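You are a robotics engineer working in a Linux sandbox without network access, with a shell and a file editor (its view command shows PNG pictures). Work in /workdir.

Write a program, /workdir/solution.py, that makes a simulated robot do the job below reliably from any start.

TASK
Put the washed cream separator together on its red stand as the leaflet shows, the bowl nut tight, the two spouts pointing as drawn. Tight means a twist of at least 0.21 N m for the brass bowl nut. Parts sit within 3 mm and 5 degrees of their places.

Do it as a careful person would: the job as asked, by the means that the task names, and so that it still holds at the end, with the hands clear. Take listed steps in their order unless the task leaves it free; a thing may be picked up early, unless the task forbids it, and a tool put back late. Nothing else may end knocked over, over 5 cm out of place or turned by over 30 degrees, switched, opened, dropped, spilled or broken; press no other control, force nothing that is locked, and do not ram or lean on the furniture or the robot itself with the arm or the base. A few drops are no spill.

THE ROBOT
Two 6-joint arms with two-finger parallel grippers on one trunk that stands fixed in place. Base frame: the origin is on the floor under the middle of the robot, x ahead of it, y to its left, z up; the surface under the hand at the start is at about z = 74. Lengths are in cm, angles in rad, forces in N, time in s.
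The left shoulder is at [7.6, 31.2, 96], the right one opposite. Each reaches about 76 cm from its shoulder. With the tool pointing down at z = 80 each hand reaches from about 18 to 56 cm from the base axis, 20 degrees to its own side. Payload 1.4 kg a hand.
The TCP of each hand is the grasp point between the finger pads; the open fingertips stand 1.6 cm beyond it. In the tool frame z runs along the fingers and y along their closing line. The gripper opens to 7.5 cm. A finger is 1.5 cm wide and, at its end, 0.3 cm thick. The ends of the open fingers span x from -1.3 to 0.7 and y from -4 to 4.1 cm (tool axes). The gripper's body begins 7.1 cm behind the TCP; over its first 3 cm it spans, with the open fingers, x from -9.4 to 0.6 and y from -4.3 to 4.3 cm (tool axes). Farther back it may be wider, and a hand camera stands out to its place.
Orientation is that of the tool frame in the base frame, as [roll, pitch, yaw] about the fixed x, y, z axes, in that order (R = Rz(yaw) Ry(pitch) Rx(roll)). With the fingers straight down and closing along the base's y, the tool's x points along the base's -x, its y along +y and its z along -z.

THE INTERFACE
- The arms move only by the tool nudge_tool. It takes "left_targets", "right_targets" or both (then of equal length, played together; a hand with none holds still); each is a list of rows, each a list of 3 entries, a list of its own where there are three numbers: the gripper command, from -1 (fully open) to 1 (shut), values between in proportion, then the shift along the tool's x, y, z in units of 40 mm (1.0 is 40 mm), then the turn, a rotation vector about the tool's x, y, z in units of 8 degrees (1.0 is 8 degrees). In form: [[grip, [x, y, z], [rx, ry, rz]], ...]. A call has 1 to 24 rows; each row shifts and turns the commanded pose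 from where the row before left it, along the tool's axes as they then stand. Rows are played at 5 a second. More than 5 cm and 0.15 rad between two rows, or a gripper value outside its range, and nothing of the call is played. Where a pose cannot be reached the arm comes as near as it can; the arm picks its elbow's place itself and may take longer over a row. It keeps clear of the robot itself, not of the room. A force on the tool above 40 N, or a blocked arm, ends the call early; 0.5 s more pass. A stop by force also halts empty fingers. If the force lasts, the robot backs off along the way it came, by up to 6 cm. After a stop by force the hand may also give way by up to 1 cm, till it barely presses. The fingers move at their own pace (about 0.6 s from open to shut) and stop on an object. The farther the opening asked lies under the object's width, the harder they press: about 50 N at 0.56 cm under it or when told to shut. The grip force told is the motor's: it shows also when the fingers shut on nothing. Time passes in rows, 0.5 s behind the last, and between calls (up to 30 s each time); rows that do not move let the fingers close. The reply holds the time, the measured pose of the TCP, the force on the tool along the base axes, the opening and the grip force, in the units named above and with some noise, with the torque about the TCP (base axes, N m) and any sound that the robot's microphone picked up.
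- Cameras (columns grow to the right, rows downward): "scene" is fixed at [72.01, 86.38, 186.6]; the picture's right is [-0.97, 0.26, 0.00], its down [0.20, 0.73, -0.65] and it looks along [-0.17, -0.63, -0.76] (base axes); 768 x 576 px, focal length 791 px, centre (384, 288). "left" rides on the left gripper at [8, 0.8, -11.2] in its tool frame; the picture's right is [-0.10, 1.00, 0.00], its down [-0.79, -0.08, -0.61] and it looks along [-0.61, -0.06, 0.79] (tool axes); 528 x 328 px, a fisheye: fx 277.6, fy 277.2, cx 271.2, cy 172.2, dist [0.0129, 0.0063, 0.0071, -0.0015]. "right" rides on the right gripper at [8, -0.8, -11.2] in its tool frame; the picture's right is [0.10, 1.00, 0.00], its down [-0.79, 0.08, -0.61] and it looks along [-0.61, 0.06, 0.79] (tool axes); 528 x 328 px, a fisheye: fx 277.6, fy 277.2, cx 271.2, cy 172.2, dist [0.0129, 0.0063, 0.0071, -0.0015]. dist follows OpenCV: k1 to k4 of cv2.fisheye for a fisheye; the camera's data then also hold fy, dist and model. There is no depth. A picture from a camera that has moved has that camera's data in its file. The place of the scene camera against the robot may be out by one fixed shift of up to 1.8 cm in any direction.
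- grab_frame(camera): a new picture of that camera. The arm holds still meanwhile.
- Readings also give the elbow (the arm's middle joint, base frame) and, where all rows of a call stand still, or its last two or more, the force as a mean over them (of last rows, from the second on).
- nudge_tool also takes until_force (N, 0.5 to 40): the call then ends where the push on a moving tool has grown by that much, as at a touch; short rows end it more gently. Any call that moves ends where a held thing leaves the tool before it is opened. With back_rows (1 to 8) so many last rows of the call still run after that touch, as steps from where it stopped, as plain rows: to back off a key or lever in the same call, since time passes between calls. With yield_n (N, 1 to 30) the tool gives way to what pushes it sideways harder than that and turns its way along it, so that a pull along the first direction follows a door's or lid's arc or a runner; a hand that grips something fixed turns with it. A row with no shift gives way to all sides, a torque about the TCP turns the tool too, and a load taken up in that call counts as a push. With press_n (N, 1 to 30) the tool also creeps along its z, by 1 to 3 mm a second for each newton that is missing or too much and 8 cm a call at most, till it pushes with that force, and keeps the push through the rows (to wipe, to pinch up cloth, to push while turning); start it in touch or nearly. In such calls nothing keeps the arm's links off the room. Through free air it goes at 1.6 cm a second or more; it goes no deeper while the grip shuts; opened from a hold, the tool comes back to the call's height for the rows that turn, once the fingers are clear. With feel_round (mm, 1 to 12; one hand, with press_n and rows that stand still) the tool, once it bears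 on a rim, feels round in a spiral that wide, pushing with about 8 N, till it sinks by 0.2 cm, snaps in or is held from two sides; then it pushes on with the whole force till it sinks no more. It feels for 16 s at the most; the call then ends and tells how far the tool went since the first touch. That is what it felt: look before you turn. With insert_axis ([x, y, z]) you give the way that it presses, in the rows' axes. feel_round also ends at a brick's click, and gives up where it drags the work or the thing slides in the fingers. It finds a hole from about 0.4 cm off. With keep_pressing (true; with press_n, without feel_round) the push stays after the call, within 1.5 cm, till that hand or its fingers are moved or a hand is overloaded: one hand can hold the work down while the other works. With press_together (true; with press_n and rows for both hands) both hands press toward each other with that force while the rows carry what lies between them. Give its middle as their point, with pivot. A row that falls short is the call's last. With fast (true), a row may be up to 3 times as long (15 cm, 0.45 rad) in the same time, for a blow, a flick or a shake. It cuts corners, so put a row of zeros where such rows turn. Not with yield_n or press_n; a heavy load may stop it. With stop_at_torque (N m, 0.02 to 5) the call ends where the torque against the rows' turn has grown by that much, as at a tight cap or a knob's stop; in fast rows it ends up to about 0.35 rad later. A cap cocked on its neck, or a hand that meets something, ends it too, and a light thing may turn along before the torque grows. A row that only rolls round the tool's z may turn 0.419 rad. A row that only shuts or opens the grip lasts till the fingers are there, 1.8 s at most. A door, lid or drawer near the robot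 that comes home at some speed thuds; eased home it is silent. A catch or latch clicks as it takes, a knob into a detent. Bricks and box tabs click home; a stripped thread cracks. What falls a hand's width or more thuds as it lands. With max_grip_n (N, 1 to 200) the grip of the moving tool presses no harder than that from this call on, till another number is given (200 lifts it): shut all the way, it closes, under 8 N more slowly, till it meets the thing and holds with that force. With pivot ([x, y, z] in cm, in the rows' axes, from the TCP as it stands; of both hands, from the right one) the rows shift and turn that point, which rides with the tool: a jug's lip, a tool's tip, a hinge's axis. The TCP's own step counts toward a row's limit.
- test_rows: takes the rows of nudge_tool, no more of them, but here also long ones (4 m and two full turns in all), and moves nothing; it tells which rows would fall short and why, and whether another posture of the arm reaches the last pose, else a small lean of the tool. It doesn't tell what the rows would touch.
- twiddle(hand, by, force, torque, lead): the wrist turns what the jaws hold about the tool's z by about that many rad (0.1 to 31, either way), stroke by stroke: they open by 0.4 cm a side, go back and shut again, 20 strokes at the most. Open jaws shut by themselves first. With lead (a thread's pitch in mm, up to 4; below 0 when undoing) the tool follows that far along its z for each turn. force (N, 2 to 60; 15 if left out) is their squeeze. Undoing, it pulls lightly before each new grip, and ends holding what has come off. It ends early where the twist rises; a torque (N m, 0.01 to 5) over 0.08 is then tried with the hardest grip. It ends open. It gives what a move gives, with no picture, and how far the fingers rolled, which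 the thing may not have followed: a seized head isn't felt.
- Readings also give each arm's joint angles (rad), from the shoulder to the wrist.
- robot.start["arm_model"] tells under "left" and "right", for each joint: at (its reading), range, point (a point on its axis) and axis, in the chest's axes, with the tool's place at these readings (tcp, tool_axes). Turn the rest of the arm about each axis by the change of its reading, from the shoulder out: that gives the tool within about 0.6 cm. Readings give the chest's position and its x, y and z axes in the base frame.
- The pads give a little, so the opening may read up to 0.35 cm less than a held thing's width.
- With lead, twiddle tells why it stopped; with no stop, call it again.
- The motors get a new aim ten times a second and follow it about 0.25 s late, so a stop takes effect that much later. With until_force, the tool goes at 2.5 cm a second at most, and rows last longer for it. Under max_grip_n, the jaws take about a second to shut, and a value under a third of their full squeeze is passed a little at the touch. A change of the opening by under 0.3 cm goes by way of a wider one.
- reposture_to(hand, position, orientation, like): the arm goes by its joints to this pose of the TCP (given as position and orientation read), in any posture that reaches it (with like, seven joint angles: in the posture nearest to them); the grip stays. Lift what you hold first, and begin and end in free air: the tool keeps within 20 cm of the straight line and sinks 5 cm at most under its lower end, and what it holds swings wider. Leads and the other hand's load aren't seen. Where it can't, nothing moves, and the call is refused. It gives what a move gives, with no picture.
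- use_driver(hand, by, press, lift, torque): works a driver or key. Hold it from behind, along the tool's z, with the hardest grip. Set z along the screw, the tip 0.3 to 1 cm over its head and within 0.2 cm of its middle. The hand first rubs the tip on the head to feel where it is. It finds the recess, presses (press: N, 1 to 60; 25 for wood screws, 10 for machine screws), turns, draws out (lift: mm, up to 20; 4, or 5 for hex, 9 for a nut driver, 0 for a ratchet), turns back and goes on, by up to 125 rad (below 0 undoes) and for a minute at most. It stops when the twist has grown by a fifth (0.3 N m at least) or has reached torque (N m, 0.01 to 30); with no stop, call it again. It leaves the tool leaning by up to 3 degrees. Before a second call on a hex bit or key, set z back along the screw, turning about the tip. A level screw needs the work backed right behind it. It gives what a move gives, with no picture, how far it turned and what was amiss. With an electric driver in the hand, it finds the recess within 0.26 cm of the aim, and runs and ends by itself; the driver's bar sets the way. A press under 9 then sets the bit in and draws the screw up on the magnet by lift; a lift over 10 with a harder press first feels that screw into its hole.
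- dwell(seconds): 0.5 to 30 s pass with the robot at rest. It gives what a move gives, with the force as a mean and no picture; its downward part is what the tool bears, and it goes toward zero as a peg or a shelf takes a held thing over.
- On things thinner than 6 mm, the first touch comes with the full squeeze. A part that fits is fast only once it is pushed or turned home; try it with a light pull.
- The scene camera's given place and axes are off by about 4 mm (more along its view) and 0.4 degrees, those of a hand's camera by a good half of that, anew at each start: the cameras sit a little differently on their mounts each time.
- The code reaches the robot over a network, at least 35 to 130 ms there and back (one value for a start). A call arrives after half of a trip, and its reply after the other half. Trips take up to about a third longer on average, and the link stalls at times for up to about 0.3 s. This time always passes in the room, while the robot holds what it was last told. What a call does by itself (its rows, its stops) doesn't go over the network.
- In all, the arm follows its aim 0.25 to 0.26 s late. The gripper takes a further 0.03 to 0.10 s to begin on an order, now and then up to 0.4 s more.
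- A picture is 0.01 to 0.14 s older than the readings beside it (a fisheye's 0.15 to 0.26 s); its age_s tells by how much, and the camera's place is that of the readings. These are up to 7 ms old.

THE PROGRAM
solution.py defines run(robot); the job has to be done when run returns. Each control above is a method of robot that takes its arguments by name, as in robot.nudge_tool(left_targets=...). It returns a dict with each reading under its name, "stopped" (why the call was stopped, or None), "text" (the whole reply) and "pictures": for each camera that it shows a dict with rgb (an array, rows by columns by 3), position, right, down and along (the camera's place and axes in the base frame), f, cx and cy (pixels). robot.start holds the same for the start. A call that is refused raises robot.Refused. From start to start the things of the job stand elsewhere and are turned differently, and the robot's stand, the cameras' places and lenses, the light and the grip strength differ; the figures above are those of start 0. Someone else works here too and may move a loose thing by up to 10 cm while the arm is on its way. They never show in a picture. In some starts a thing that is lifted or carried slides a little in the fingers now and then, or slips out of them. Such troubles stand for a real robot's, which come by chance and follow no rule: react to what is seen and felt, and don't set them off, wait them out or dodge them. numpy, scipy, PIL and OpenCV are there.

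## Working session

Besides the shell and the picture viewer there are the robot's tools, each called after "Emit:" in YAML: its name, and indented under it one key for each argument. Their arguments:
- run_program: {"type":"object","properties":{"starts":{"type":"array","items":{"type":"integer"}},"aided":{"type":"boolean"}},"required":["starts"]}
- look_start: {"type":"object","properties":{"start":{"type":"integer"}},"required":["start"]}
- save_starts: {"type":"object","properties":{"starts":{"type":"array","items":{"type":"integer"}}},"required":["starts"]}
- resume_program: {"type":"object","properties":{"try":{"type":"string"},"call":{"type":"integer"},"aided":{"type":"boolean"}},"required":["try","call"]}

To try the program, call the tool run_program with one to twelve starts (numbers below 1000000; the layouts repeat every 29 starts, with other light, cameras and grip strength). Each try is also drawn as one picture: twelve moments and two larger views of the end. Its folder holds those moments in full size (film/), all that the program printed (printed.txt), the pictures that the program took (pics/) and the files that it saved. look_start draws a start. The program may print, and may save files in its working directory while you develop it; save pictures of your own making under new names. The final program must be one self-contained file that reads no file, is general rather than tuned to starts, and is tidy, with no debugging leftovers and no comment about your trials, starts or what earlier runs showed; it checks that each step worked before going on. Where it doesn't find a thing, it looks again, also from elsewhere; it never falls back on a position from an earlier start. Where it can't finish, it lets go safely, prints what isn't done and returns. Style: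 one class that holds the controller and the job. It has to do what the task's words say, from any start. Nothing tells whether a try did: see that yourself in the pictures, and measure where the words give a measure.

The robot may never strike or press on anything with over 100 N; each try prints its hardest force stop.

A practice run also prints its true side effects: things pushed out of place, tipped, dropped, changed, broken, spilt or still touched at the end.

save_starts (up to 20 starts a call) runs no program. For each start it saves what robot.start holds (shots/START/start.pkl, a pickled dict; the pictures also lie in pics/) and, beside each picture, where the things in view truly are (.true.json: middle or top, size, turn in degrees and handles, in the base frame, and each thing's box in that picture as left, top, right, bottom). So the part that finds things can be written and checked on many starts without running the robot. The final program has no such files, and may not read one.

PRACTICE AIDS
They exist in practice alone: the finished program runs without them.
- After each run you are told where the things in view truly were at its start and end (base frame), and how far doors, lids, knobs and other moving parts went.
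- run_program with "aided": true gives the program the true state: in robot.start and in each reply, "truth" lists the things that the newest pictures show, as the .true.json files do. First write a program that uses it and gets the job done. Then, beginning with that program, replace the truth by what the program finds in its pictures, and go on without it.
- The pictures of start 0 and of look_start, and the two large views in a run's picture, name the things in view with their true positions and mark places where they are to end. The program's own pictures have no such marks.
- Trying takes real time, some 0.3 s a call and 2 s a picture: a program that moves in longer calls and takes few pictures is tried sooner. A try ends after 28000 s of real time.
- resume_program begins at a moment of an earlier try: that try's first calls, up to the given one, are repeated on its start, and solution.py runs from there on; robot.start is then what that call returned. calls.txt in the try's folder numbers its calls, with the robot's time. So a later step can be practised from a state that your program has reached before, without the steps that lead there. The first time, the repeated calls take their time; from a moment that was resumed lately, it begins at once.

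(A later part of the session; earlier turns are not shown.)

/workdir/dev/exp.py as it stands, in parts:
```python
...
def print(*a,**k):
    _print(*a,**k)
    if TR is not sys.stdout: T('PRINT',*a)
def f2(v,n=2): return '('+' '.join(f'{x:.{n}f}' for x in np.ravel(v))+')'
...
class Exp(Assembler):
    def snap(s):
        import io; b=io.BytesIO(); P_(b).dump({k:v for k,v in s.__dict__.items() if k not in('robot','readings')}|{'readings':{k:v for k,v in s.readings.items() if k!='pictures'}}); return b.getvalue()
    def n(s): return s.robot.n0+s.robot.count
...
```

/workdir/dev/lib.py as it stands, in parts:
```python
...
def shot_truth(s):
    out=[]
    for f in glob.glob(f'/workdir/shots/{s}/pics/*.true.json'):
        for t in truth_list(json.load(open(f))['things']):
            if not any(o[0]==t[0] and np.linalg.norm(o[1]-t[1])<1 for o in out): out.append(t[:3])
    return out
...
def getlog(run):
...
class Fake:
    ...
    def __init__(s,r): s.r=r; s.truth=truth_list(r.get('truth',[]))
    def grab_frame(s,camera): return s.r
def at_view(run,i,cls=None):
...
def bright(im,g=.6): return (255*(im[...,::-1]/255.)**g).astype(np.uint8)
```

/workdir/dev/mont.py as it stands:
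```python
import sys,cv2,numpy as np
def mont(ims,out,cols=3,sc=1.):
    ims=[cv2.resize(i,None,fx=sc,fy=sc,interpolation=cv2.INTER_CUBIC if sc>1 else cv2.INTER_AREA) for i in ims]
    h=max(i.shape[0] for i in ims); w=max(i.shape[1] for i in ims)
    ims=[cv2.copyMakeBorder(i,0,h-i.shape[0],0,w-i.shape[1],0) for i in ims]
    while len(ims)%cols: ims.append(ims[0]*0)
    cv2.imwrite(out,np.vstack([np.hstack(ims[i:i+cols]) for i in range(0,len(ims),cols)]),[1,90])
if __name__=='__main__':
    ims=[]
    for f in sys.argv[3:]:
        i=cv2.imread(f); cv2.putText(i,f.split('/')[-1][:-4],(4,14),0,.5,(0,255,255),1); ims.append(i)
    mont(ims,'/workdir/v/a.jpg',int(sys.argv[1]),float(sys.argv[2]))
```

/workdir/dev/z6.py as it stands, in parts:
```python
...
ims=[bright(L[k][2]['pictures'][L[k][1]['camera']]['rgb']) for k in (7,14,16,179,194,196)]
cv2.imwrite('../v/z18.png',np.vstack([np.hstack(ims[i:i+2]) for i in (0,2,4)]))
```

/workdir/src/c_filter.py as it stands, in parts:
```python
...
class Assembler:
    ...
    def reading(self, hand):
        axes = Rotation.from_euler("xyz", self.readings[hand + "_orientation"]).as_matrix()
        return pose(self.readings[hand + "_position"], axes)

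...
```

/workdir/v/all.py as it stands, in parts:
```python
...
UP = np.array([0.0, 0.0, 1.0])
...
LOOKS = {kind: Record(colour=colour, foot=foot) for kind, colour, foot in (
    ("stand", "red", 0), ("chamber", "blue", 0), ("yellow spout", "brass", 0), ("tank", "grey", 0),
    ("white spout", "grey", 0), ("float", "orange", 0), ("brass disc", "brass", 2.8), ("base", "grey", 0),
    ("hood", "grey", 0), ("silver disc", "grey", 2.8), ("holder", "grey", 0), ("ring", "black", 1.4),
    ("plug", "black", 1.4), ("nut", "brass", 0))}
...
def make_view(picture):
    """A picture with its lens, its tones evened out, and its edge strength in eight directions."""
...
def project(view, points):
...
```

Emit:
run_program:
  starts: [18,47,76,105,134,30,32,34,37,39,41,55]
  aided: true

```text
start 18: the program ran to its end; ended at 1100 s after 638 calls; force stops 0; side effects: none; picture: runs/039_start18/film.png
truly, at the start (base frame, cm): bowl base middle [57.7, -36.1, 78.4], turned -136.0 degrees; black sealing ring middle [33.3, -29.5, 75.6], turned -128.0 degrees; disc holder middle [54.8, -46.9, 76.3], turned 150.0 degrees; silver disc middle [56.3, 0.1, 77.7], turned -131.0 degrees; silver disc middle [50.8, -6.2, 77.7], turned -131.0 degrees; silver disc middle [39.8, -18.9, 77.7], turned -131.0 degrees; silver disc middle [62.6, -5.4, 77.7], turned -131.0 degrees; silver disc middle [57.1, -11.7, 77.7], turned -131.0 degrees; silver disc middle [51.6, -18.1, 77.7], turned -131.0 degrees; brass disc middle [45.3, -12.6, 78.2], turned -131.0 degrees; bowl hood middle [66.9, -41.1, 77.0], turned -59.0 degrees; white milk spout middle [78.9, -34.4, 77.3], turned 138.0 degrees; yellow cream spout middle [18.1, -49.7, 76.0], turned -52.0 degrees; blue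 float chamber middle [42.7, -60.3, 75.8], turned -77.0 degrees; orange float middle [27.2, -39.4, 75.0], turned -66.0 degrees; milk tank middle [29.0, -72.1, 78.2], turned -135.0 degrees
truly, at the end (base frame, cm): bowl base middle [43.2, -38.9, 86.2], turned 127.0 degrees; black sealing ring middle [43.1, -39.0, 82.8], turned 163.0 degrees; bowl hood middle [43.1, -38.9, 86.1], turned -157.0 degrees; white milk spout middle [45.2, -36.8, 84.3], turned 45.0 degrees; yellow cream spout middle [41.2, -40.9, 89.0], turned -135.0 degrees; blue float chamber middle [43.2, -38.9, 92.2], turned -72.0 degrees; orange float middle [43.2, -38.9, 92.4], turned -11.0 degrees; milk tank middle [43.2, -38.8, 97.6], turned -91.0 degrees; black tank stopper middle [43.2, -38.8, 99.1], turned -146.0 degrees; brass bowl nut middle [43.2, -38.9, 89.7], turned -63.0 degrees; blue cold pack middle [12.4, -75.3, 74.8], turned -51.0 degrees; ring rest middle [33.3, -29.5, 74.7], turned -128.0 degrees; white mailer left inner wall middle [-3.0, -75.9, 74.1], turned to 0.0 degrees (shut 90.0, open 0.0); white mailer left wall top middle [-5.9, -78.7, 74.1], turned to 0.0 degrees (shut 90.0, open 0.0); green sample flask middle [12.2, -89.0, 74.9], turned -127.0 degrees
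truly, parts that move: white mailer left inner wall turns from 90 (shut) to 0 (open) degrees: 0 at the start, 0 to 0 on the way, 0 at the end; white mailer left lid wing turns from 90 (shut) to 0 (open) degrees: 0 at the start, 0 to 0 on the way, 0 at the end; white mailer left back ear turns from 90 (shut) to 0 (open) degrees: 0 at the start, 0 to 0 on the way, 0 at the end; white mailer lid turns from 90 (shut) to 0 (open) degrees: -0 at the start, -0 to -0 on the way, -0 at the end; white mailer left wall top turns from 90 (shut) to 0 (open) degrees: 0 at the start, 0 to 0 on the way, 0 at the end
The cream separator is put together.
calls 638 real 2791 cpu 56 MB 338

start 47: the program ran to its end; ended at 941 s after 534 calls; force stops 0; side effects: none; picture: runs/039_start47/film.png
truly, at the start (base frame, cm): bowl base middle [57.7, -36.1, 78.4], turned -136.0 degrees; black sealing ring middle [33.3, -29.5, 75.6], turned -128.0 degrees; disc holder middle [54.8, -46.9, 76.3], turned 150.0 degrees; silver disc middle [56.3, 0.1, 77.7], turned -131.0 degrees; silver disc middle [50.8, -6.2, 77.7], turned -131.0 degrees; silver disc middle [39.8, -18.9, 77.7], turned -131.0 degrees; silver disc middle [62.6, -5.4, 77.7], turned -131.0 degrees; silver disc middle [57.1, -11.7, 77.7], turned -131.0 degrees; silver disc middle [51.6, -18.1, 77.7], turned -131.0 degrees; brass disc middle [45.3, -12.6, 78.2], turned -131.0 degrees; bowl hood middle [66.9, -41.1, 77.0], turned -59.0 degrees; white milk spout middle [78.9, -34.4, 77.3], turned 138.0 degrees; yellow cream spout middle [18.1, -49.7, 76.0], turned -52.0 degrees; blue float chamber middle [42.7, -60.3, 75.8], turned -77.0 degrees; orange float middle [27.2, -39.4, 75.0], turned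 -66.0 degrees; milk tank middle [29.0, -72.1, 78.2], turned -135.0 degrees
truly, at the end (base frame, cm): bowl base middle [43.2, -38.9, 86.2], turned -168.0 degrees; bowl hood middle [43.2, -38.9, 86.1], turned -90.0 degrees; white milk spout middle [45.2, -36.8, 84.3], turned 46.0 degrees; yellow cream spout middle [18.1, -49.7, 76.0], turned -52.0 degrees; blue float chamber middle [42.7, -60.3, 75.8], turned -77.0 degrees; orange float middle [27.2, -39.4, 75.0], turned -66.0 degrees; milk tank middle [29.0, -72.1, 78.2], turned -135.0 degrees; black tank stopper middle [46.1, -24.4, 80.1], turned -131.0 degrees; brass bowl nut middle [43.2, -38.9, 89.7], turned -1.0 degrees; blue cold pack middle [12.4, -75.3, 74.8], turned -51.0 degrees; white mailer left inner wall middle [-3.0, -75.9, 74.1], turned to 0.0 degrees (shut 90.0, open 0.0); ring rest middle [33.3, -29.5, 74.7], turned -128.0 degrees; white mailer left wall top middle [-5.9, -78.7, 74.1], turned to 0.0 degrees (shut 90.0, open 0.0); green sample flask middle [12.2, -89.0, 74.9], turned -127.0 degrees; white mailer left outer wall middle [-8.8, -81.6, 74.1], turned to -0.0 degrees (shut 90.0, open 0.0)
truly, parts that move: white mailer left inner wall turns from 90 (shut) to 0 (open) degrees: 0 at the start, 0 to 0 on the way, 0 at the end; white mailer left wall top turns from 90 (shut) to 0 (open) degrees: 0 at the start, 0 to 0 on the way, 0 at the end; white mailer left outer wall turns from 90 (shut) to 0 (open) degrees: -0 at the start, -0 to -0 on the way, -0 at the end
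Trying again: the holder is not where it was.
Stopped: the yellow spout is nowhere to be seen. Not done: yellow spout, chamber, float, tank, plug.
calls 534 real 2498 cpu 41 MB 306

start 76: the program ran to its end; ended at 918 s after 513 calls; force stops 0; side effects: none; picture: runs/039_start76/film.png
truly, at the start (base frame, cm): bowl base middle [57.7, -36.1, 78.4], turned -136.0 degrees; black sealing ring middle [33.3, -29.5, 75.6], turned -128.0 degrees; disc holder middle [54.8, -46.9, 76.3], turned 150.0 degrees; silver disc middle [56.3, 0.1, 77.7], turned -131.0 degrees; silver disc middle [50.8, -6.2, 77.7], turned -131.0 degrees; silver disc middle [39.8, -18.9, 77.7], turned -131.0 degrees; silver disc middle [62.6, -5.4, 77.7], turned -131.0 degrees; silver disc middle [57.1, -11.7, 77.7], turned -131.0 degrees; silver disc middle [51.6, -18.1, 77.7], turned -131.0 degrees; brass disc middle [45.3, -12.6, 78.2], turned -131.0 degrees; bowl hood middle [66.9, -41.1, 77.0], turned -59.0 degrees; white milk spout middle [78.9, -34.4, 77.3], turned 138.0 degrees; yellow cream spout middle [18.1, -49.7, 76.0], turned -52.0 degrees; blue float chamber middle [42.7, -60.3, 75.8], turned -77.0 degrees; orange float middle [27.2, -39.4, 75.0], turned -66.0 degrees; milk tank middle [29.0, -72.1, 78.2], turned -135.0 degrees
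truly, at the end (base frame, cm): bowl base middle [43.2, -38.9, 86.2], turned -172.0 degrees; bowl hood middle [43.2, -39.0, 86.1], turned -101.0 degrees; white milk spout middle [45.0, -36.7, 84.3], turned 49.0 degrees; yellow cream spout middle [18.1, -49.7, 76.0], turned -52.0 degrees; blue float chamber middle [42.7, -60.3, 75.8], turned -77.0 degrees; orange float middle [27.2, -39.4, 75.0], turned -66.0 degrees; milk tank middle [29.0, -72.1, 78.2], turned -135.0 degrees; black tank stopper middle [46.1, -24.4, 80.1], turned -131.0 degrees; brass bowl nut middle [43.2, -38.9, 89.7], turned 6.0 degrees; blue cold pack middle [12.4, -75.3, 74.8], turned -51.0 degrees; white mailer left inner wall middle [-3.0, -75.9, 74.1], turned to 0.0 degrees (shut 90.0, open 0.0); ring rest middle [33.3, -29.5, 74.7], turned -128.0 degrees; white mailer left wall top middle [-5.9, -78.7, 74.1], turned to 0.0 degrees (shut 90.0, open 0.0); green sample flask middle [12.2, -89.0, 74.9], turned -127.0 degrees; white mailer left outer wall middle [-8.8, -81.6, 74.1], turned to -0.0 degrees (shut 90.0, open 0.0)
truly, parts that move: white mailer left inner wall turns from 90 (shut) to 0 (open) degrees: 0 at the start, 0 to 0 on the way, 0 at the end; white mailer left wall top turns from 90 (shut) to 0 (open) degrees: 0 at the start, 0 to 0 on the way, 0 at the end; white mailer left outer wall turns from 90 (shut) to 0 (open) degrees: -0 at the start, -0 to -0 on the way, -0 at the end
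Stopped: the yellow spout is nowhere to be seen. Not done: yellow spout, chamber, float, tank, plug.
calls 513 real 2423 cpu 41 MB 298

start 105: the program ran to its end; ended at 919 s after 508 calls; force stops 0; side effects: none; picture: runs/039_start105/film.png
truly, at the start (base frame, cm): bowl base middle [57.7, -36.1, 78.4], turned -136.0 degrees; black sealing ring middle [33.3, -29.5, 75.6], turned -128.0 degrees; disc holder middle [54.8, -46.9, 76.3], turned 150.0 degrees; silver disc middle [56.3, 0.1, 77.7], turned -131.0 degrees; silver disc middle [50.8, -6.2, 77.7], turned -131.0 degrees; silver disc middle [39.8, -18.9, 77.7], turned -131.0 degrees; silver disc middle [62.6, -5.4, 77.7], turned -131.0 degrees; silver disc middle [57.1, -11.7, 77.7], turned -131.0 degrees; silver disc middle [51.6, -18.1, 77.7], turned -131.0 degrees; brass disc middle [45.3, -12.6, 78.2], turned -131.0 degrees; bowl hood middle [66.9, -41.1, 77.0], turned -59.0 degrees; white milk spout middle [78.9, -34.4, 77.3], turned 138.0 degrees; yellow cream spout middle [18.1, -49.7, 76.0], turned -52.0 degrees; blue float chamber middle [42.7, -60.3, 75.8], turned -77.0 degrees; orange float middle [27.2, -39.4, 75.0], turned -66.0 degrees; milk tank middle [29.0, -72.1, 78.2], turned -135.0 degrees
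truly, at the end (base frame, cm): bowl base middle [43.2, -38.9, 86.2], turned -134.0 degrees; bowl hood middle [43.2, -38.9, 86.1], turned -57.0 degrees; white milk spout middle [45.1, -37.0, 84.3], turned 45.0 degrees; yellow cream spout middle [18.1, -49.7, 76.0], turned -52.0 degrees; blue float chamber middle [42.7, -60.3, 75.8], turned -77.0 degrees; orange float middle [27.2, -39.4, 75.0], turned -66.0 degrees; milk tank middle [29.0, -72.1, 78.2], turned -135.0 degrees; black tank stopper middle [46.1, -24.4, 80.1], turned -131.0 degrees; brass bowl nut middle [43.2, -38.9, 89.7], turned 56.0 degrees; blue cold pack middle [12.4, -75.3, 74.8], turned -51.0 degrees; white mailer left inner wall middle [-3.0, -75.9, 74.1], turned to 0.0 degrees (shut 90.0, open 0.0); ring rest middle [33.3, -29.4, 74.7], turned -128.0 degrees; white mailer left wall top middle [-5.9, -78.7, 74.1], turned to 0.0 degrees (shut 90.0, open 0.0); green sample flask middle [12.2, -89.0, 74.9], turned -127.0 degrees
truly, parts that move: white mailer left inner wall turns from 90 (shut) to 0 (open) degrees: 0 at the start, 0 to 0 on the way, 0 at the end; white mailer left wall top turns from 90 (shut) to 0 (open) degrees: 0 at the start, 0 to 0 on the way, 0 at the end
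Stopped: the yellow spout is nowhere to be seen. Not done: yellow spout, chamber, float, tank, plug.
calls 508 real 2512 cpu 41 MB 296

start 134: the program ran to its end; ended at 903 s after 491 calls; force stops 0; side effects: none; picture: runs/039_start134/film.png
truly, at the start (base frame, cm): bowl base middle [57.7, -36.1, 78.4], turned -136.0 degrees; black sealing ring middle [33.3, -29.5, 75.6], turned -128.0 degrees; disc holder middle [54.8, -46.9, 76.3], turned 150.0 degrees; silver disc middle [56.3, 0.1, 77.7], turned -131.0 degrees; silver disc middle [50.8, -6.2, 77.7], turned -131.0 degrees; silver disc middle [39.8, -18.9, 77.7], turned -131.0 degrees; silver disc middle [62.6, -5.4, 77.7], turned -131.0 degrees; silver disc middle [57.1, -11.7, 77.7], turned -131.0 degrees; silver disc middle [51.6, -18.1, 77.7], turned -131.0 degrees; brass disc middle [45.3, -12.6, 78.2], turned -131.0 degrees; bowl hood middle [66.9, -41.1, 77.0], turned -59.0 degrees; white milk spout middle [78.9, -34.4, 77.3], turned 138.0 degrees; yellow cream spout middle [18.1, -49.7, 76.0], turned -52.0 degrees; blue float chamber middle [42.7, -60.3, 75.8], turned -77.0 degrees; orange float middle [27.2, -39.4, 75.0], turned -66.0 degrees; milk tank middle [29.0, -72.1, 78.2], turned -135.0 degrees
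truly, at the end (base frame, cm): bowl base middle [43.2, -38.9, 86.2], turned 157.0 degrees; bowl hood middle [43.1, -38.9, 86.1], turned -127.0 degrees; white milk spout middle [45.0, -36.7, 84.3], turned 48.0 degrees; yellow cream spout middle [18.1, -49.7, 76.0], turned -52.0 degrees; blue float chamber middle [42.7, -60.3, 75.8], turned -77.0 degrees; orange float middle [27.2, -39.4, 75.0], turned -66.0 degrees; milk tank middle [29.0, -72.1, 78.2], turned -135.0 degrees; black tank stopper middle [46.1, -24.4, 80.1], turned -131.0 degrees; brass bowl nut middle [43.2, -38.9, 89.7], turned -49.0 degrees; blue cold pack middle [12.4, -75.3, 74.8], turned -51.0 degrees; white mailer left inner wall middle [-3.0, -75.9, 74.1], turned to 0.0 degrees (shut 90.0, open 0.0); ring rest middle [33.3, -29.5, 74.7], turned -128.0 degrees; white mailer left wall top middle [-5.9, -78.7, 74.1], turned to 0.0 degrees (shut 90.0, open 0.0); green sample flask middle [12.2, -89.0, 74.9], turned -127.0 degrees
truly, parts that move: white mailer left inner wall turns from 90 (shut) to 0 (open) degrees: 0 at the start, 0 to 0 on the way, 0 at the end; white mailer left wall top turns from 90 (shut) to 0 (open) degrees: 0 at the start, 0 to 0 on the way, 0 at the end
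Stopped: the yellow spout is nowhere to be seen. Not done: yellow spout, chamber, float, tank, plug.
calls 491 real 2544 cpu 39 MB 281

start 30: the program ran to its end; ended at 1384 s after 805 calls; force stops 0; side effects: none; picture: runs/039_start30/film.png
truly, at the start (base frame, cm): bowl base middle [52.8, 20.6, 78.4], turned -69.0 degrees; black sealing ring middle [34.7, 3.7, 75.6], turned -95.0 degrees; disc holder middle [36.7, -8.0, 76.3], turned -74.0 degrees; silver disc middle [30.1, 38.8, 77.7], turned -81.0 degrees; silver disc middle [31.4, 30.5, 77.7], turned -81.0 degrees; silver disc middle [34.0, 13.9, 77.7], turned -81.0 degrees; silver disc middle [38.4, 40.1, 77.7], turned -81.0 degrees; silver disc middle [39.7, 31.8, 77.7], turned -81.0 degrees; silver disc middle [41.0, 23.5, 77.7], turned -81.0 degrees; brass disc middle [32.7, 22.2, 78.2], turned -81.0 degrees; bowl hood middle [65.1, 17.1, 77.0], turned 23.0 degrees; white milk spout middle [62.0, 37.0, 77.3], turned -15.0 degrees; yellow cream spout middle [35.0, -27.2, 76.0], turned 85.0 degrees; blue float chamber middle [64.1, 3.0, 75.8], turned 9.0 degrees; orange float middle [50.0, -11.3, 75.0], turned -92.0 degrees; milk tank middle [57.6, -27.8, 78.2], turned -55.0 degrees
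truly, at the end (base frame, cm): white milk spout middle [48.1, 5.8, 84.3], turned 90.0 degrees; yellow cream spout middle [48.1, 0.1, 89.0], turned -91.0 degrees; blue float chamber middle [48.0, 3.0, 92.2], turned 38.0 degrees; milk tank middle [48.0, 3.1, 97.6], turned -5.0 degrees; black tank stopper middle [48.0, 3.0, 99.1], turned -98.0 degrees; white mailer left front ear middle [32.0, -65.4, 74.1], turned to -0.0 degrees (shut 90.0, open 0.0); white mailer left inner wall middle [41.5, -55.8, 74.1], turned to 0.0 degrees (shut 90.0, open 0.0); white mailer left wall top middle [41.5, -59.8, 74.1], turned to 0.0 degrees (shut 90.0, open 0.0); white mailer left outer wall middle [41.5, -63.9, 74.1], turned to -0.0 degrees (shut 90.0, open 0.0); white mailer front wall middle [31.8, -77.0, 74.1], turned to -0.0 degrees (shut 90.0, open 0.0); wooden linen tray middle [45.0, 64.0, 75.7], turned -90.0 degrees; peg board middle [36.2, 27.0, 76.5], turned -81.0 degrees; white mailer middle [41.5, -77.0, 74.1], turned -90.0 degrees; white mailer left back ear middle [51.0, -65.4, 74.1], turned to 0.0 degrees (shut 90.0, open 0.0); blue cold pack middle [52.0, -44.5, 74.8], turned -6.0 degrees; white mailer right front ear middle [32.0, -88.7, 74.1], turned to -0.0 degrees (shut 90.0, open 0.0)
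truly, parts that move: white mailer left front ear turns from 90 (shut) to 0 (open) degrees: -0 at the start, -0 to -0 on the way, -0 at the end; white mailer left inner wall turns from 90 (shut) to 0 (open) degrees: 0 at the start, 0 to 0 on the way, 0 at the end; white mailer left wall top turns from 90 (shut) to 0 (open) degrees: 0 at the start, 0 to 0 on the way, 0 at the end; white mailer left outer wall turns from 90 (shut) to 0 (open) degrees: -0 at the start, -0 to -0 on the way, -0 at the end; white mailer front wall turns from 90 (shut) to 0 (open) degrees: -0 at the start, -0 to -0 on the way, -0 at the end; white mailer left back ear turns from 90 (shut) to 0 (open) degrees: 0 at the start, 0 to 0 on the way, 0 at the end; white mailer right front ear turns from 90 (shut) to 0 (open) degrees: -0 at the start, -0 to -0 on the way, -0 at the end
Trying again: the chamber is not where it was.
The cream separator is put together.
calls 805 real 3081 cpu 58 MB 328

start 32: the program ran to its end; ended at 1190 s after 731 calls; force stops 0; side effects: none; picture: runs/039_start32/film.png
truly, at the start (base frame, cm): bowl base middle [52.8, 37.3, 78.4], turned -4.0 degrees; black sealing ring middle [34.8, 3.6, 75.6], turned -92.0 degrees; disc holder middle [35.7, -6.1, 76.3], turned -67.0 degrees; silver disc middle [34.5, 39.4, 77.7], turned -88.0 degrees; silver disc middle [34.8, 31.0, 77.7], turned -88.0 degrees; silver disc middle [35.3, 14.2, 77.7], turned -88.0 degrees; silver disc middle [42.9, 39.6, 77.7], turned -88.0 degrees; silver disc middle [43.2, 31.2, 77.7], turned -88.0 degrees; silver disc middle [43.4, 22.8, 77.7], turned -88.0 degrees; brass disc middle [35.0, 22.6, 78.2], turned -88.0 degrees; bowl hood middle [63.8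, 12.1, 77.0], turned 92.0 degrees; white milk spout middle [66.0, 34.3, 77.3], turned 84.0 degrees; yellow cream spout middle [44.2, -29.5, 76.0], turned -32.0 degrees; blue float chamber middle [69.8, -5.6, 75.8], turned 5.0 degrees; orange float middle [56.6, -13.4, 75.0], turned -149.0 degrees; milk tank middle [68.0, -28.8, 78.2], turned -79.0 degrees
truly, at the end (base frame, cm): white milk spout middle [53.0, 5.8, 84.3], turned 91.0 degrees; yellow cream spout middle [53.0, 0.0, 89.0], turned -89.0 degrees; blue float chamber middle [53.1, 2.8, 92.2], turned 50.0 degrees; milk tank middle [53.1, 2.8, 97.6], turned -29.0 degrees; black tank stopper middle [53.1, 2.9, 99.1], turned -98.0 degrees; white mailer left front ear middle [37.0, -65.4, 74.1], turned to -0.0 degrees (shut 90.0, open 0.0); white mailer left inner wall middle [46.5, -55.8, 74.1], turned to 0.0 degrees (shut 90.0, open 0.0); white mailer left wall top middle [46.5, -59.8, 74.1], turned to 0.0 degrees (shut 90.0, open 0.0); white mailer front wall middle [36.8, -77.0, 74.1], turned to -0.0 degrees (shut 90.0, open 0.0); white mailer left outer wall middle [46.5, -63.9, 74.1], turned to -0.0 degrees (shut 90.0, open 0.0); wooden linen tray middle [50.0, 64.0, 75.7], turned -90.0 degrees; peg board middle [39.1, 26.9, 76.5], turned -88.0 degrees
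truly, parts that move: white mailer left front ear turns from 90 (shut) to 0 (open) degrees: -0 at the start, -0 to -0 on the way, -0 at the end; white mailer left inner wall turns from 90 (shut) to 0 (open) degrees: 0 at the start, 0 to 0 on the way, 0 at the end; white mailer front wall turns from 90 (shut) to 0 (open) degrees: -0 at the start, -0 to -0 on the way, -0 at the end; white mailer left outer wall turns from 90 (shut) to 0 (open) degrees: -0 at the start, -0 to -0 on the way, -0 at the end; white mailer left wall top turns from 90 (shut) to 0 (open) degrees: 0 at the start, 0 to 0 on the way, 0 at the end; white mailer left back ear turns from 90 (shut) to 0 (open) degrees: 0 at the start, 0 to 0 on the way, 0 at the end
The cream separator is put together.
calls 731 real 3033 cpu 51 MB 351

start 34: the program ran to its end; ended at 1288 s after 773 calls; force stops 0; side effects: none; picture: runs/039_start34/film.png
truly, at the start (base frame, cm): bowl base middle [48.2, -12.8, 78.4], turned 62.0 degrees; black sealing ring middle [31.8, 5.8, 75.6], turned -80.0 degrees; disc holder middle [32.8, -5.8, 76.3], turned 18.0 degrees; silver disc middle [30.4, 40.9, 77.7], turned -89.0 degrees; silver disc middle [30.5, 32.5, 77.7], turned -89.0 degrees; silver disc middle [30.9, 15.7, 77.7], turned -89.0 degrees; silver disc middle [38.8, 41.1, 77.7], turned -89.0 degrees; silver disc middle [38.9, 32.7, 77.7], turned -89.0 degrees; silver disc middle [39.1, 24.3, 77.7], turned -89.0 degrees; brass disc middle [30.7, 24.1, 78.2], turned -89.0 degrees; bowl hood middle [60.6, 5.4, 77.0], turned -150.0 degrees; white milk spout middle [54.9, 28.0, 77.3], turned 89.0 degrees; yellow cream spout middle [38.1, -32.6, 76.0], turned 10.0 degrees; blue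 float chamber middle [62.6, -13.6, 75.8], turned 77.0 degrees; orange float middle [52.9, -26.3, 75.0], turned -127.0 degrees; milk tank middle [70.0, -33.3, 78.2], turned -8.0 degrees
truly, at the end (base frame, cm): white milk spout middle [48.1, 5.9, 84.3], turned 90.0 degrees; yellow cream spout middle [48.1, 0.2, 89.0], turned -89.0 degrees; blue float chamber middle [48.1, 3.0, 92.2], turned 97.0 degrees; milk tank middle [48.0, 3.0, 97.6], turned 21.0 degrees; black tank stopper middle [47.9, 3.0, 99.1], turned -104.0 degrees; white mailer left front ear middle [32.0, -65.4, 74.1], turned to -0.0 degrees (shut 90.0, open 0.0); white mailer left inner wall middle [41.5, -55.8, 74.1], turned to 0.0 degrees (shut 90.0, open 0.0); white mailer left wall top middle [41.5, -59.8, 74.1], turned to 0.0 degrees (shut 90.0, open 0.0); white mailer left outer wall middle [41.5, -63.9, 74.1], turned to -0.0 degrees (shut 90.0, open 0.0); white mailer front wall middle [31.8, -77.0, 74.1], turned to -0.0 degrees (shut 90.0, open 0.0); wooden linen tray middle [45.0, 64.0, 75.7], turned -90.0 degrees; peg board middle [34.8, 28.4, 76.5], turned -89.0 degrees; white mailer middle [41.5, -77.0, 74.1], turned -90.0 degrees; blue cold pack middle [52.0, -44.5, 74.8], turned -6.0 degrees; white mailer left back ear middle [51.0, -65.4, 74.1], turned to 0.0 degrees (shut 90.0, open 0.0)
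truly, parts that move: white mailer left front ear turns from 90 (shut) to 0 (open) degrees: -0 at the start, -0 to -0 on the way, -0 at the end; white mailer left inner wall turns from 90 (shut) to 0 (open) degrees: 0 at the start, 0 to 0 on the way, 0 at the end; white mailer left wall top turns from 90 (shut) to 0 (open) degrees: 0 at the start, 0 to 0 on the way, 0 at the end; white mailer left outer wall turns from 90 (shut) to 0 (open) degrees: -0 at the start, -0 to -0 on the way, -0 at the end; white mailer front wall turns from 90 (shut) to 0 (open) degrees: -0 at the start, -0 to -0 on the way, -0 at the end; white mailer left back ear turns from 90 (shut) to 0 (open) degrees: 0 at the start, 0 to 0 on the way, 0 at the end; white mailer left lid wing turns from 90 (shut) to 0 (open) degrees: 0 at the start, 0 to 0 on the way, 0 at the end
Trying again: the hood is not where it was.
The cream separator is put together.
calls 773 real 3185 cpu 54 MB 352

start 37: the program ran to its end; ended at 1375 s after 826 calls; force stops 0; side effects: none; picture: runs/039_start37/film.png
truly, at the start (base frame, cm): bowl base middle [65.6, 24.9, 78.4], turned 14.0 degrees; black sealing ring middle [43.9, 9.3, 75.6], turned -88.0 degrees; disc holder middle [47.6, -1.0, 76.3], turned 151.0 degrees; silver disc middle [39.9, 44.2, 77.7], turned -84.0 degrees; silver disc middle [40.7, 35.8, 77.7], turned -84.0 degrees; silver disc middle [42.3, 19.1, 77.7], turned -84.0 degrees; silver disc middle [48.3, 45.0, 77.7], turned -84.0 degrees; silver disc middle [49.1, 36.6, 77.7], turned -84.0 degrees; silver disc middle [49.9, 28.3, 77.7], turned -84.0 degrees; brass disc middle [41.5, 27.5, 78.2], turned -84.0 degrees; bowl hood middle [71.3, 13.0, 77.0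], turned -178.0 degrees; white milk spout middle [69.1, 41.9, 77.3], turned 65.0 degrees; yellow cream spout middle [46.0, -33.3, 76.0], turned -92.0 degrees; blue float chamber middle [68.0, -5.8, 75.8], turned -78.0 degrees; orange float middle [57.7, -18.6, 75.0], turned 157.0 degrees; milk tank middle [80.6, -25.3, 78.2], turned -109.0 degrees
truly, at the end (base frame, cm): white milk spout middle [58.1, 10.8, 84.3], turned 89.0 degrees; yellow cream spout middle [58.1, 5.0, 89.0], turned -90.0 degrees; blue float chamber middle [58.2, 7.9, 92.2], turned -63.0 degrees; milk tank middle [58.1, 8.0, 97.6], turned -44.0 degrees; black tank stopper middle [58.1, 7.9, 99.1], turned -111.0 degrees; white mailer left front ear middle [42.0, -60.4, 74.1], turned to -0.0 degrees (shut 90.0, open 0.0); white mailer front wall middle [41.9, -72.0, 74.1], turned to -0.0 degrees (shut 90.0, open 0.0); peg board middle [45.3, 32.0, 76.5], turned -84.0 degrees; white mailer left wall top middle [51.5, -54.8, 74.1], turned to 0.0 degrees (shut 90.0, open 0.0); white mailer left inner wall middle [51.5, -50.8, 74.1], turned to 0.0 degrees (shut 90.0, open 0.0); white mailer left outer wall middle [51.5, -58.9, 74.1], turned to -0.0 degrees (shut 90.0, open 0.0)
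truly, parts that move: white mailer left wall top turns from 90 (shut) to 0 (open) degrees: 0 at the start, 0 to 0 on the way, 0 at the end; white mailer left inner wall turns from 90 (shut) to 0 (open) degrees: 0 at the start, 0 to 0 on the way, 0 at the end; white mailer left outer wall turns from 90 (shut) to 0 (open) degrees: -0 at the start, -0 to -0 on the way, -0 at the end; white mailer left back ear turns from 90 (shut) to 0 (open) degrees: 0 at the start, 0 to 0 on the way, 0 at the end; white mailer left lid wing turns from 90 (shut) to 0 (open) degrees: 0 at the start, 0 to 0 on the way, 0 at the end; white mailer left front ear turns from 90 (shut) to 0 (open) degrees: -0 at the start, -0 to -0 on the way, -0 at the end; white mailer front wall turns from 90 (shut) to 0 (open) degrees: -0 at the start, -0 to -0 on the way, -0 at the end; white mailer tuck flap turns from 90 (shut) to 0 (open) degrees: -0 at the start, -0 to -0 on the way, -0 at the end
The cream separator is put together.
calls 826 real 3064 cpu 54 MB 332

start 39: the program ran to its end; ended at 1339 s after 835 calls; force stops 0; side effects: none; picture: runs/039_start39/film.png
truly, at the start (base frame, cm): bowl base middle [58.2, 27.7, 78.4], turned 12.0 degrees; black sealing ring middle [39.9, 8.1, 75.6], turned -95.0 degrees; disc holder middle [62.9, 5.2, 76.3], turned -164.0 degrees; silver disc middle [40.2, 45.6, 77.7], turned -98.0 degrees; silver disc middle [39.0, 37.3, 77.7], turned -98.0 degrees; silver disc middle [36.7, 20.7, 77.7], turned -98.0 degrees; silver disc middle [48.5, 44.5, 77.7], turned -98.0 degrees; silver disc middle [47.4, 36.2, 77.7], turned -98.0 degrees; silver disc middle [46.2, 27.8, 77.7], turned -98.0 degrees; brass disc middle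 [37.9, 29.0, 78.2], turned -98.0 degrees; bowl hood middle [68.4, 24.4, 77.0], turned 81.0 degrees; white milk spout middle [64.0, 41.9, 77.3], turned -20.0 degrees; yellow cream spout middle [40.9, -30.8, 76.0], turned 124.0 degrees; blue float chamber middle [58.0, -6.6, 75.8], turned -85.0 degrees; orange float middle [71.9, 3.7, 75.0], turned 49.0 degrees; milk tank middle [72.0, -28.5, 78.2], turned -1.0 degrees
truly, at the end (base frame, cm): white milk spout middle [52.9, 10.7, 84.3], turned 91.0 degrees; yellow cream spout middle [52.9, 5.0, 89.0], turned -90.0 degrees; blue float chamber middle [52.9, 7.9, 92.2], turned -73.0 degrees; milk tank middle [52.8, 8.0, 97.6], turned 28.0 degrees; black tank stopper middle [52.7, 8.0, 99.1], turned -113.0 degrees; white mailer left front ear middle [37.0, -60.4, 74.1], turned to -0.0 degrees (shut 90.0, open 0.0); white mailer front wall middle [36.9, -72.0, 74.1], turned to -0.0 degrees (shut 90.0, open 0.0); white mailer left wall top middle [46.5, -54.8, 74.1], turned to 0.0 degrees (shut 90.0, open 0.0); white mailer left inner wall middle [46.5, -50.8, 74.1], turned to 0.0 degrees (shut 90.0, open 0.0); white mailer left outer wall middle [46.5, -58.9, 74.1], turned to -0.0 degrees (shut 90.0, open 0.0); peg board middle [42.6, 32.6, 76.5], turned -98.0 degrees; white mailer middle [46.5, -72.0, 74.1], turned -90.0 degrees; wooden linen tray middle [50.0, 69.0, 75.7], turned -90.0 degrees; white mailer right front ear middle [37.0, -83.7, 74.1], turned to -0.0 degrees (shut 90.0, open 0.0)
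truly, parts that move: white mailer left wall top turns from 90 (shut) to 0 (open) degrees: 0 at the start, 0 to 0 on the way, 0 at the end; white mailer left inner wall turns from 90 (shut) to 0 (open) degrees: 0 at the start, 0 to 0 on the way, 0 at the end; white mailer left outer wall turns from 90 (shut) to 0 (open) degrees: -0 at the start, -0 to -0 on the way, -0 at the end; white mailer left front ear turns from 90 (shut) to 0 (open) degrees: -0 at the start, -0 to -0 on the way, -0 at the end; white mailer front wall turns from 90 (shut) to 0 (open) degrees: -0 at the start, -0 to -0 on the way, -0 at the end; white mailer left back ear turns from 90 (shut) to 0 (open) degrees: 0 at the start, 0 to 0 on the way, 0 at the end; white mailer left lid wing turns from 90 (shut) to 0 (open) degrees: 0 at the start, 0 to 0 on the way, 0 at the end; white mailer lid turns from 90 (shut) to 0 (open) degrees: -0 at the start, -0 to -0 on the way, -0 at the end
The cream separator is put together.
calls 835 real 2864 cpu 63 MB 343

start 41: the program ran to its end; ended at 1388 s after 886 calls; force stops 0; side effects: none; picture: runs/039_start41/film.png
truly, at the start (base frame, cm): bowl base middle [62.4, 24.4, 78.4], turned 68.0 degrees; black sealing ring middle [43.7, 10.0, 75.6], turned -81.0 degrees; disc holder middle [40.2, -7.8, 76.3], turned -114.0 degrees; silver disc middle [43.3, 45.6, 77.7], turned -92.0 degrees; silver disc middle [42.9, 37.2, 77.7], turned -92.0 degrees; silver disc middle [42.3, 20.4, 77.7], turned -92.0 degrees; silver disc middle [51.7, 45.3, 77.7], turned -92.0 degrees; silver disc middle [51.3, 36.9, 77.7], turned -92.0 degrees; silver disc middle [51.0, 28.5, 77.7], turned -92.0 degrees; brass disc middle [42.6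, 28.8, 78.2], turned -92.0 degrees; bowl hood middle [73.4, 17.6, 77.0], turned 158.0 degrees; white milk spout middle [79.7, 37.9, 77.3], turned -146.0 degrees; yellow cream spout middle [44.9, -26.1, 76.0], turned 51.0 degrees; blue float chamber middle [65.6, -7.4, 75.8], turned 121.0 degrees; orange float middle [51.8, -5.7, 75.0], turned -59.0 degrees; milk tank middle [71.5, -25.5, 78.2], turned -90.0 degrees
truly, at the end (base frame, cm): white milk spout middle [57.9, 10.8, 84.3], turned 91.0 degrees; yellow cream spout middle [58.1, 5.1, 89.0], turned -90.0 degrees; blue float chamber middle [58.0, 8.0, 92.2], turned 136.0 degrees; milk tank middle [58.0, 8.0, 97.6], turned -80.0 degrees; black tank stopper middle [58.0, 8.0, 99.1], turned -119.0 degrees; white mailer left front ear middle [42.0, -60.4, 74.1], turned to -0.0 degrees (shut 90.0, open 0.0); white mailer front wall middle [41.9, -72.0, 74.1], turned to -0.0 degrees (shut 90.0, open 0.0); white mailer left wall top middle [51.5, -54.8, 74.1], turned to 0.0 degrees (shut 90.0, open 0.0); white mailer left outer wall middle [51.5, -58.9, 74.1], turned to -0.0 degrees (shut 90.0, open 0.0); white mailer left inner wall middle [51.5, -50.8, 74.1], turned to 0.0 degrees (shut 90.0, open 0.0); peg board middle [47.0, 32.9, 76.5], turned -92.0 degrees
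truly, parts that move: white mailer left front ear turns from 90 (shut) to 0 (open) degrees: -0 at the start, -0 to -0 on the way, -0 at the end; white mailer front wall turns from 90 (shut) to 0 (open) degrees: -0 at the start, -0 to -0 on the way, -0 at the end; white mailer left wall top turns from 90 (shut) to 0 (open) degrees: 0 at the start, 0 to 0 on the way, 0 at the end; white mailer left outer wall turns from 90 (shut) to 0 (open) degrees: -0 at the start, -0 to -0 on the way, -0 at the end; white mailer left inner wall turns from 90 (shut) to 0 (open) degrees: 0 at the start, 0 to 0 on the way, 0 at the end; white mailer left back ear turns from 90 (shut) to 0 (open) degrees: 0 at the start, 0 to 0 on the way, 0 at the end; white mailer left lid wing turns from 90 (shut) to 0 (open) degrees: 0 at the start, 0 to 0 on the way, 0 at the end; white mailer lid turns from 90 (shut) to 0 (open) degrees: -0 at the start, -0 to -0 on the way, -0 at the end
Trying again: the base is not where it was.
Trying again: the silver disc is not where it was.
The cream separator is put together.
calls 886 real 3268 cpu 62 MB 333

start 55: the program ran to its end; ended at 1113 s after 701 calls; force stops 0; side effects: none; picture: runs/039_start55/film.png
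truly, at the start (base frame, cm): bowl base middle [51.7, -46.8, 78.4], turned -5.0 degrees; black sealing ring middle [27.1, -22.3, 75.6], turned -131.0 degrees; disc holder middle [20.4, -28.3, 76.3], turned -143.0 degrees; silver disc middle [53.6, 3.0, 77.7], turned -134.0 degrees; silver disc middle [47.8, -3.1, 77.7], turned -134.0 degrees; silver disc middle [36.2, -15.2, 77.7], turned -134.0 degrees; silver disc middle [59.7, -2.8, 77.7], turned -134.0 degrees; silver disc middle [53.9, -8.9, 77.7], turned -134.0 degrees; silver disc middle [48.1, -14.9, 77.7], turned -134.0 degrees; brass disc middle [42.0, -9.1, 78.2], turned -134.0 degrees; bowl hood middle [60.3, -38.4, 77.0], turned -134.0 degrees; white milk spout middle [65.4, -20.6, 77.3], turned -20.0 degrees; yellow cream spout middle [16.4, -48.0, 76.0], turned -172.0 degrees; blue float chamber middle [37.6, -55.4, 75.8], turned -21.0 degrees; orange float middle [26.0, -36.2, 75.0], turned -38.0 degrees; milk tank middle [28.4, -73.7, 78.2], turned -134.0 degrees
truly, at the end (base frame, cm): bowl base middle [39.6, -35.3, 86.2], turned 4.0 degrees; bowl hood middle [39.5, -35.3, 86.1], turned -172.0 degrees; white milk spout middle [41.6, -33.3, 84.3], turned 47.0 degrees; yellow cream spout middle [37.7, -37.4, 89.0], turned -135.0 degrees; blue float chamber middle [39.7, -35.4, 92.2], turned 11.0 degrees; orange float middle [39.7, -35.4, 92.4], turned 43.0 degrees; milk tank middle [39.6, -35.5, 97.6], turned -84.0 degrees; black tank stopper middle [39.6, -35.6, 99.1], turned -154.0 degrees; brass bowl nut middle [39.6, -35.3, 89.7], turned -163.0 degrees; blue cold pack middle [8.8, -71.8, 74.8], turned -51.0 degrees; white mailer left inner wall middle [-6.6, -72.3, 74.1], turned to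 0.0 degrees (shut 90.0, open 0.0); green sample flask middle [8.7, -85.5, 74.9], turned -127.0 degrees; ring rest middle [27.1, -22.3, 74.7], turned -131.0 degrees; white mailer left wall top middle [-9.4, -75.2, 74.1], turned to 0.0 degrees (shut 90.0, open 0.0)
truly, parts that move: white mailer left inner wall turns from 90 (shut) to 0 (open) degrees: 0 at the start, 0 to 0 on the way, 0 at the end; white mailer left wall top turns from 90 (shut) to 0 (open) degrees: 0 at the start, 0 to 0 on the way, 0 at the end; white mailer left outer wall turns from 90 (shut) to 0 (open) degrees: -0 at the start, -0 to -0 on the way, -0 at the end; white mailer left back ear turns from 90 (shut) to 0 (open) degrees: 0 at the start, 0 to 0 on the way, 0 at the end; white mailer tuck flap turns from 90 (shut) to 0 (open) degrees: -0 at the start, -0 to -0 on the way, -0 at the end; white mailer lid turns from 90 (shut) to 0 (open) degrees: -0 at the start, -0 to -0 on the way, -0 at the end; white mailer left lid wing turns from 90 (shut) to 0 (open) degrees: 0 at the start, 0 to 0 on the way, 0 at the end
Trying again: the hood is not where it was.
The cream separator is put together.
calls 701 real 2690 cpu 55 MB 325
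```

```bash
cd /workdir/dev; cat > z11.py <<'E'
from lib import *
L=getlog('039_start47'); ims=[]; y=[t for t in shot_truth(18) if t[0]=='yellow spout'][0][1]; print(y)
idx=[i for i,x in enumerate(L) if x[0]=='grab_frame']
def add(p,t):
    v=make_view(p); im=bright(p['rgb']).copy(); u=project(v,y[None]+2*UP)[0]; print(t,u,p['position'])
    cv2.circle(im,tuple(int(x) for x in np.clip(u,-999,1999)),25,(255,0,255),2); im=cv2.resize(im,(400,280)); cv2.putText(im,t,(2,14),0,.5,(0,255,255)); ims.append(im)
add(L[0][2]['pictures']['scene'],'0')
for i in idx[:9]+idx[-12:]:
    c=L[i][1]['camera']
    if c!='left': add(L[i][2]['pictures'][c],f'{i}{c}')
ims=(ims+[0*ims[0]]*3)[:len(ims)//3*3][:12]
cv2.imwrite('../v/z18.png',np.vstack([np.hstack(ims[i:i+3]) for i in range(0,len(ims),3)]))
for s in range(29):
    try: T_=shot_truth(s)
    except Exception: continue
    print(s,[(t[0],f2(t[1][:2],0)) for t in T_ if t[0] in LOOKS and (t[1][0]<28 or abs(t[1][1])>50)])
E
python z11.py; grep -h " l shut\| r shut" ../runs/039_*/trace.txt | grep -B1 "w[5-7]\.[0-9]* g[3-9][0-9]\." | awk '{print $1,$(NF-1),$NF}' | tr '\n' ';'; for s in 18 47 76 105 134; do echo; grep -h " l shut\|torque grew\| l open" ../runs/039_start$s/trace.txt | tail -5 | cut -c1-130; done
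```

```text
[ 16.35 -47.45  74.  ]
0 [469.78 253.47] [ 98.21 102.58 194.37]
3scene [469.78 253.47] [ 98.21 102.58 194.37]
13right [ 136.16 -135.24] [ 20.92 -33.92 108.38]
15right [  94.74 -204.41] [ 20.71 -24.21 109.96]
17right [166.22 -72.9 ] [ 23.25 -35.28 111.83]
19right [279.6  -73.04] [ 14.18 -43.89 109.18]
21scene [469.78 253.47] [ 98.21 102.58 194.37]
512right [  89.74 -213.39] [ 21.08 -24.59 109.24]
514right [164.04 -68.15] [ 23.57 -35.02 111.74]
516right [280.15 -73.18] [ 14.61 -43.43 109.34]
518scene [469.78 253.47] [ 98.21 102.58 194.37]
528right [ 185.31 -146.9 ] [ 18.25 -37.62 106.93]
530right [  93.87 -202.52] [ 21.02 -28.93 107.91]
532right [334.39 -79.99] [ 10.64 -45.27 108.98]
533scene [469.78 253.47] [ 98.21 102.58 194.37]
534scene [469.78 253.47] [ 98.21 102.58 194.37]
0 [('holder', '(24 -1)'), ('yellow spout', '(26 -18)'), ('tank', '(38 -54)')]
1 []
2 [('tank', '(66 -50)')]
3 []
4 []
5 []
6 []
7 []
8 []
9 []
10 []
11 []
12 []
13 []
14 [('yellow spout', '(44 -51)')]
15 []
16 []
17 []
18 [('yellow spout', '(16 -47)'), ('chamber', '(43 -60)'), ('float', '(27 -39)'), ('tank', '(29 -72)')]
19 []
20 []
21 []
22 []
23 []
24 []
25 []
26 [('ring', '(27 -22)'), ('holder', '(20 -28)'), ('yellow spout', '(19 -48)'), ('chamber', '(38 -55)'), ('float', '(26 -36)'), ('tank', '(28 -74)')]
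27 []
28 []
369 w6.9 g14.1;370 w6.87 g49.0;-- -- --;356 w6.75 g8.7;357 w6.73 g49.5;-- -- --;376 w6.8 g13.0;377 w6.76 g48.5;-- -- --;370 w6.96 g10.8;371 w6.88 g49.4;-- -- --;410 w6.89 g17.4;411 w6.89 g58.7;-- -- --;354 w6.91 g13.3;355 w6.84 g47.5;-- -- --;345 w6.94 g14.8;346 w6.9 g50.6;
329   l shut F(-5 8 3) Tz0.0/-0.01 w6.3 g12.6 
412   r screw (42.8 -39.2 91.1) miss (0.03 0.07 -0.18) (-0.3 0.3 -16.1) F(-1 0 0) Tz0.04/-0.03 w2.87 g58.9 stopped in row 17 (righ
416   r screw (42.8 -39.2 91.0) miss (0.07 0.59 -0.14) (0.1 -0.5 -82.9) F(0 0 2) Tz-0.09/0.04 w2.82 g57.3 stopped in row 7 (right 
424   l open F(2 -4 0) Tz-0.04/0.03 w7.45 g0.0 

317   l shut F(-0 -0 0) Tz0.05/-0.01 w6.34 g12.9 
414   r screw (42.9 -39.1 91.1) miss (0.30 0.29 -0.13) (0.4 -0.6 -52.6) F(2 0 2) Tz-0.02/0.11 w2.83 g58.6 stopped in row 12 (right
418   r screw (42.9 -39.1 91.1) miss (-0.08 0.68 -0.20) (0.3 -0.3 -113.2) F(-3 1 -1) Tz-0.02/-0.03 w2.82 g59.1 stopped in row 3 (r
426   l open F(1 -1 -1) Tz-0.01/0.04 w7.48 g0.0 

335   l shut F(-4 8 3) Tz-0.02/-0.06 w6.32 g11.9 
425   r screw (42.8 -38.4 91.1) miss (0.22 0.40 -0.23) (-0.0 -0.1 -78.7) F(1 0 2) Tz-0.06/0.02 w2.9 g58.9 stopped in row 8 (right 
429   r screw (42.8 -38.4 91.1) miss (0.19 0.49 -0.17) (-0.1 -0.7 -88.0) F(-0 0 2) Tz-0.07/0.0 w2.86 g59.2 stopped in row 6 (right
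437   l open F(0 1 0) Tz-0.01/0.0 w7.48 g0.0 

332   l shut F(-0 -0 2) Tz-0.02/-0.02 w6.01 g10.4 
423   r screw (42.4 -38.8 91.0) miss (-0.01 0.44 -0.23) (-0.1 0.5 -86.0) F(-5 1 1) Tz0.15/-0.18 w2.88 g59.5 stopped in row 7 (righ
427   r screw (42.4 -38.8 91.0) miss (0.07 0.73 -0.13) (0.3 -1.1 -99.5) F(2 -1 2) Tz0.23/-0.16 w2.81 g58.6 stopped in row 5 (right
435   l open F(3 -6 -2) Tz-0.01/-0.02 w7.43 g0.1 

307   l shut F(-4 8 2) Tz0.0/0.03 w6.31 g14.2 
404   r screw (42.5 -39.1 91.1) miss (0.13 0.16 -0.23) (0.0 0.4 -34.4) F(0 1 3) Tz-0.17/0.13 w2.83 g59.4 stopped in row 14 (right 
408   r screw (42.5 -39.1 91.1) miss (0.03 0.78 -0.06) (0.2 -0.7 -97.4) F(3 -1 3) Tz-0.08/-0.02 w2.81 g59.2 stopped in row 5 (righ
416   l open F(1 -1 0) Tz-0.01/0.02 w7.5 g0.0 
```

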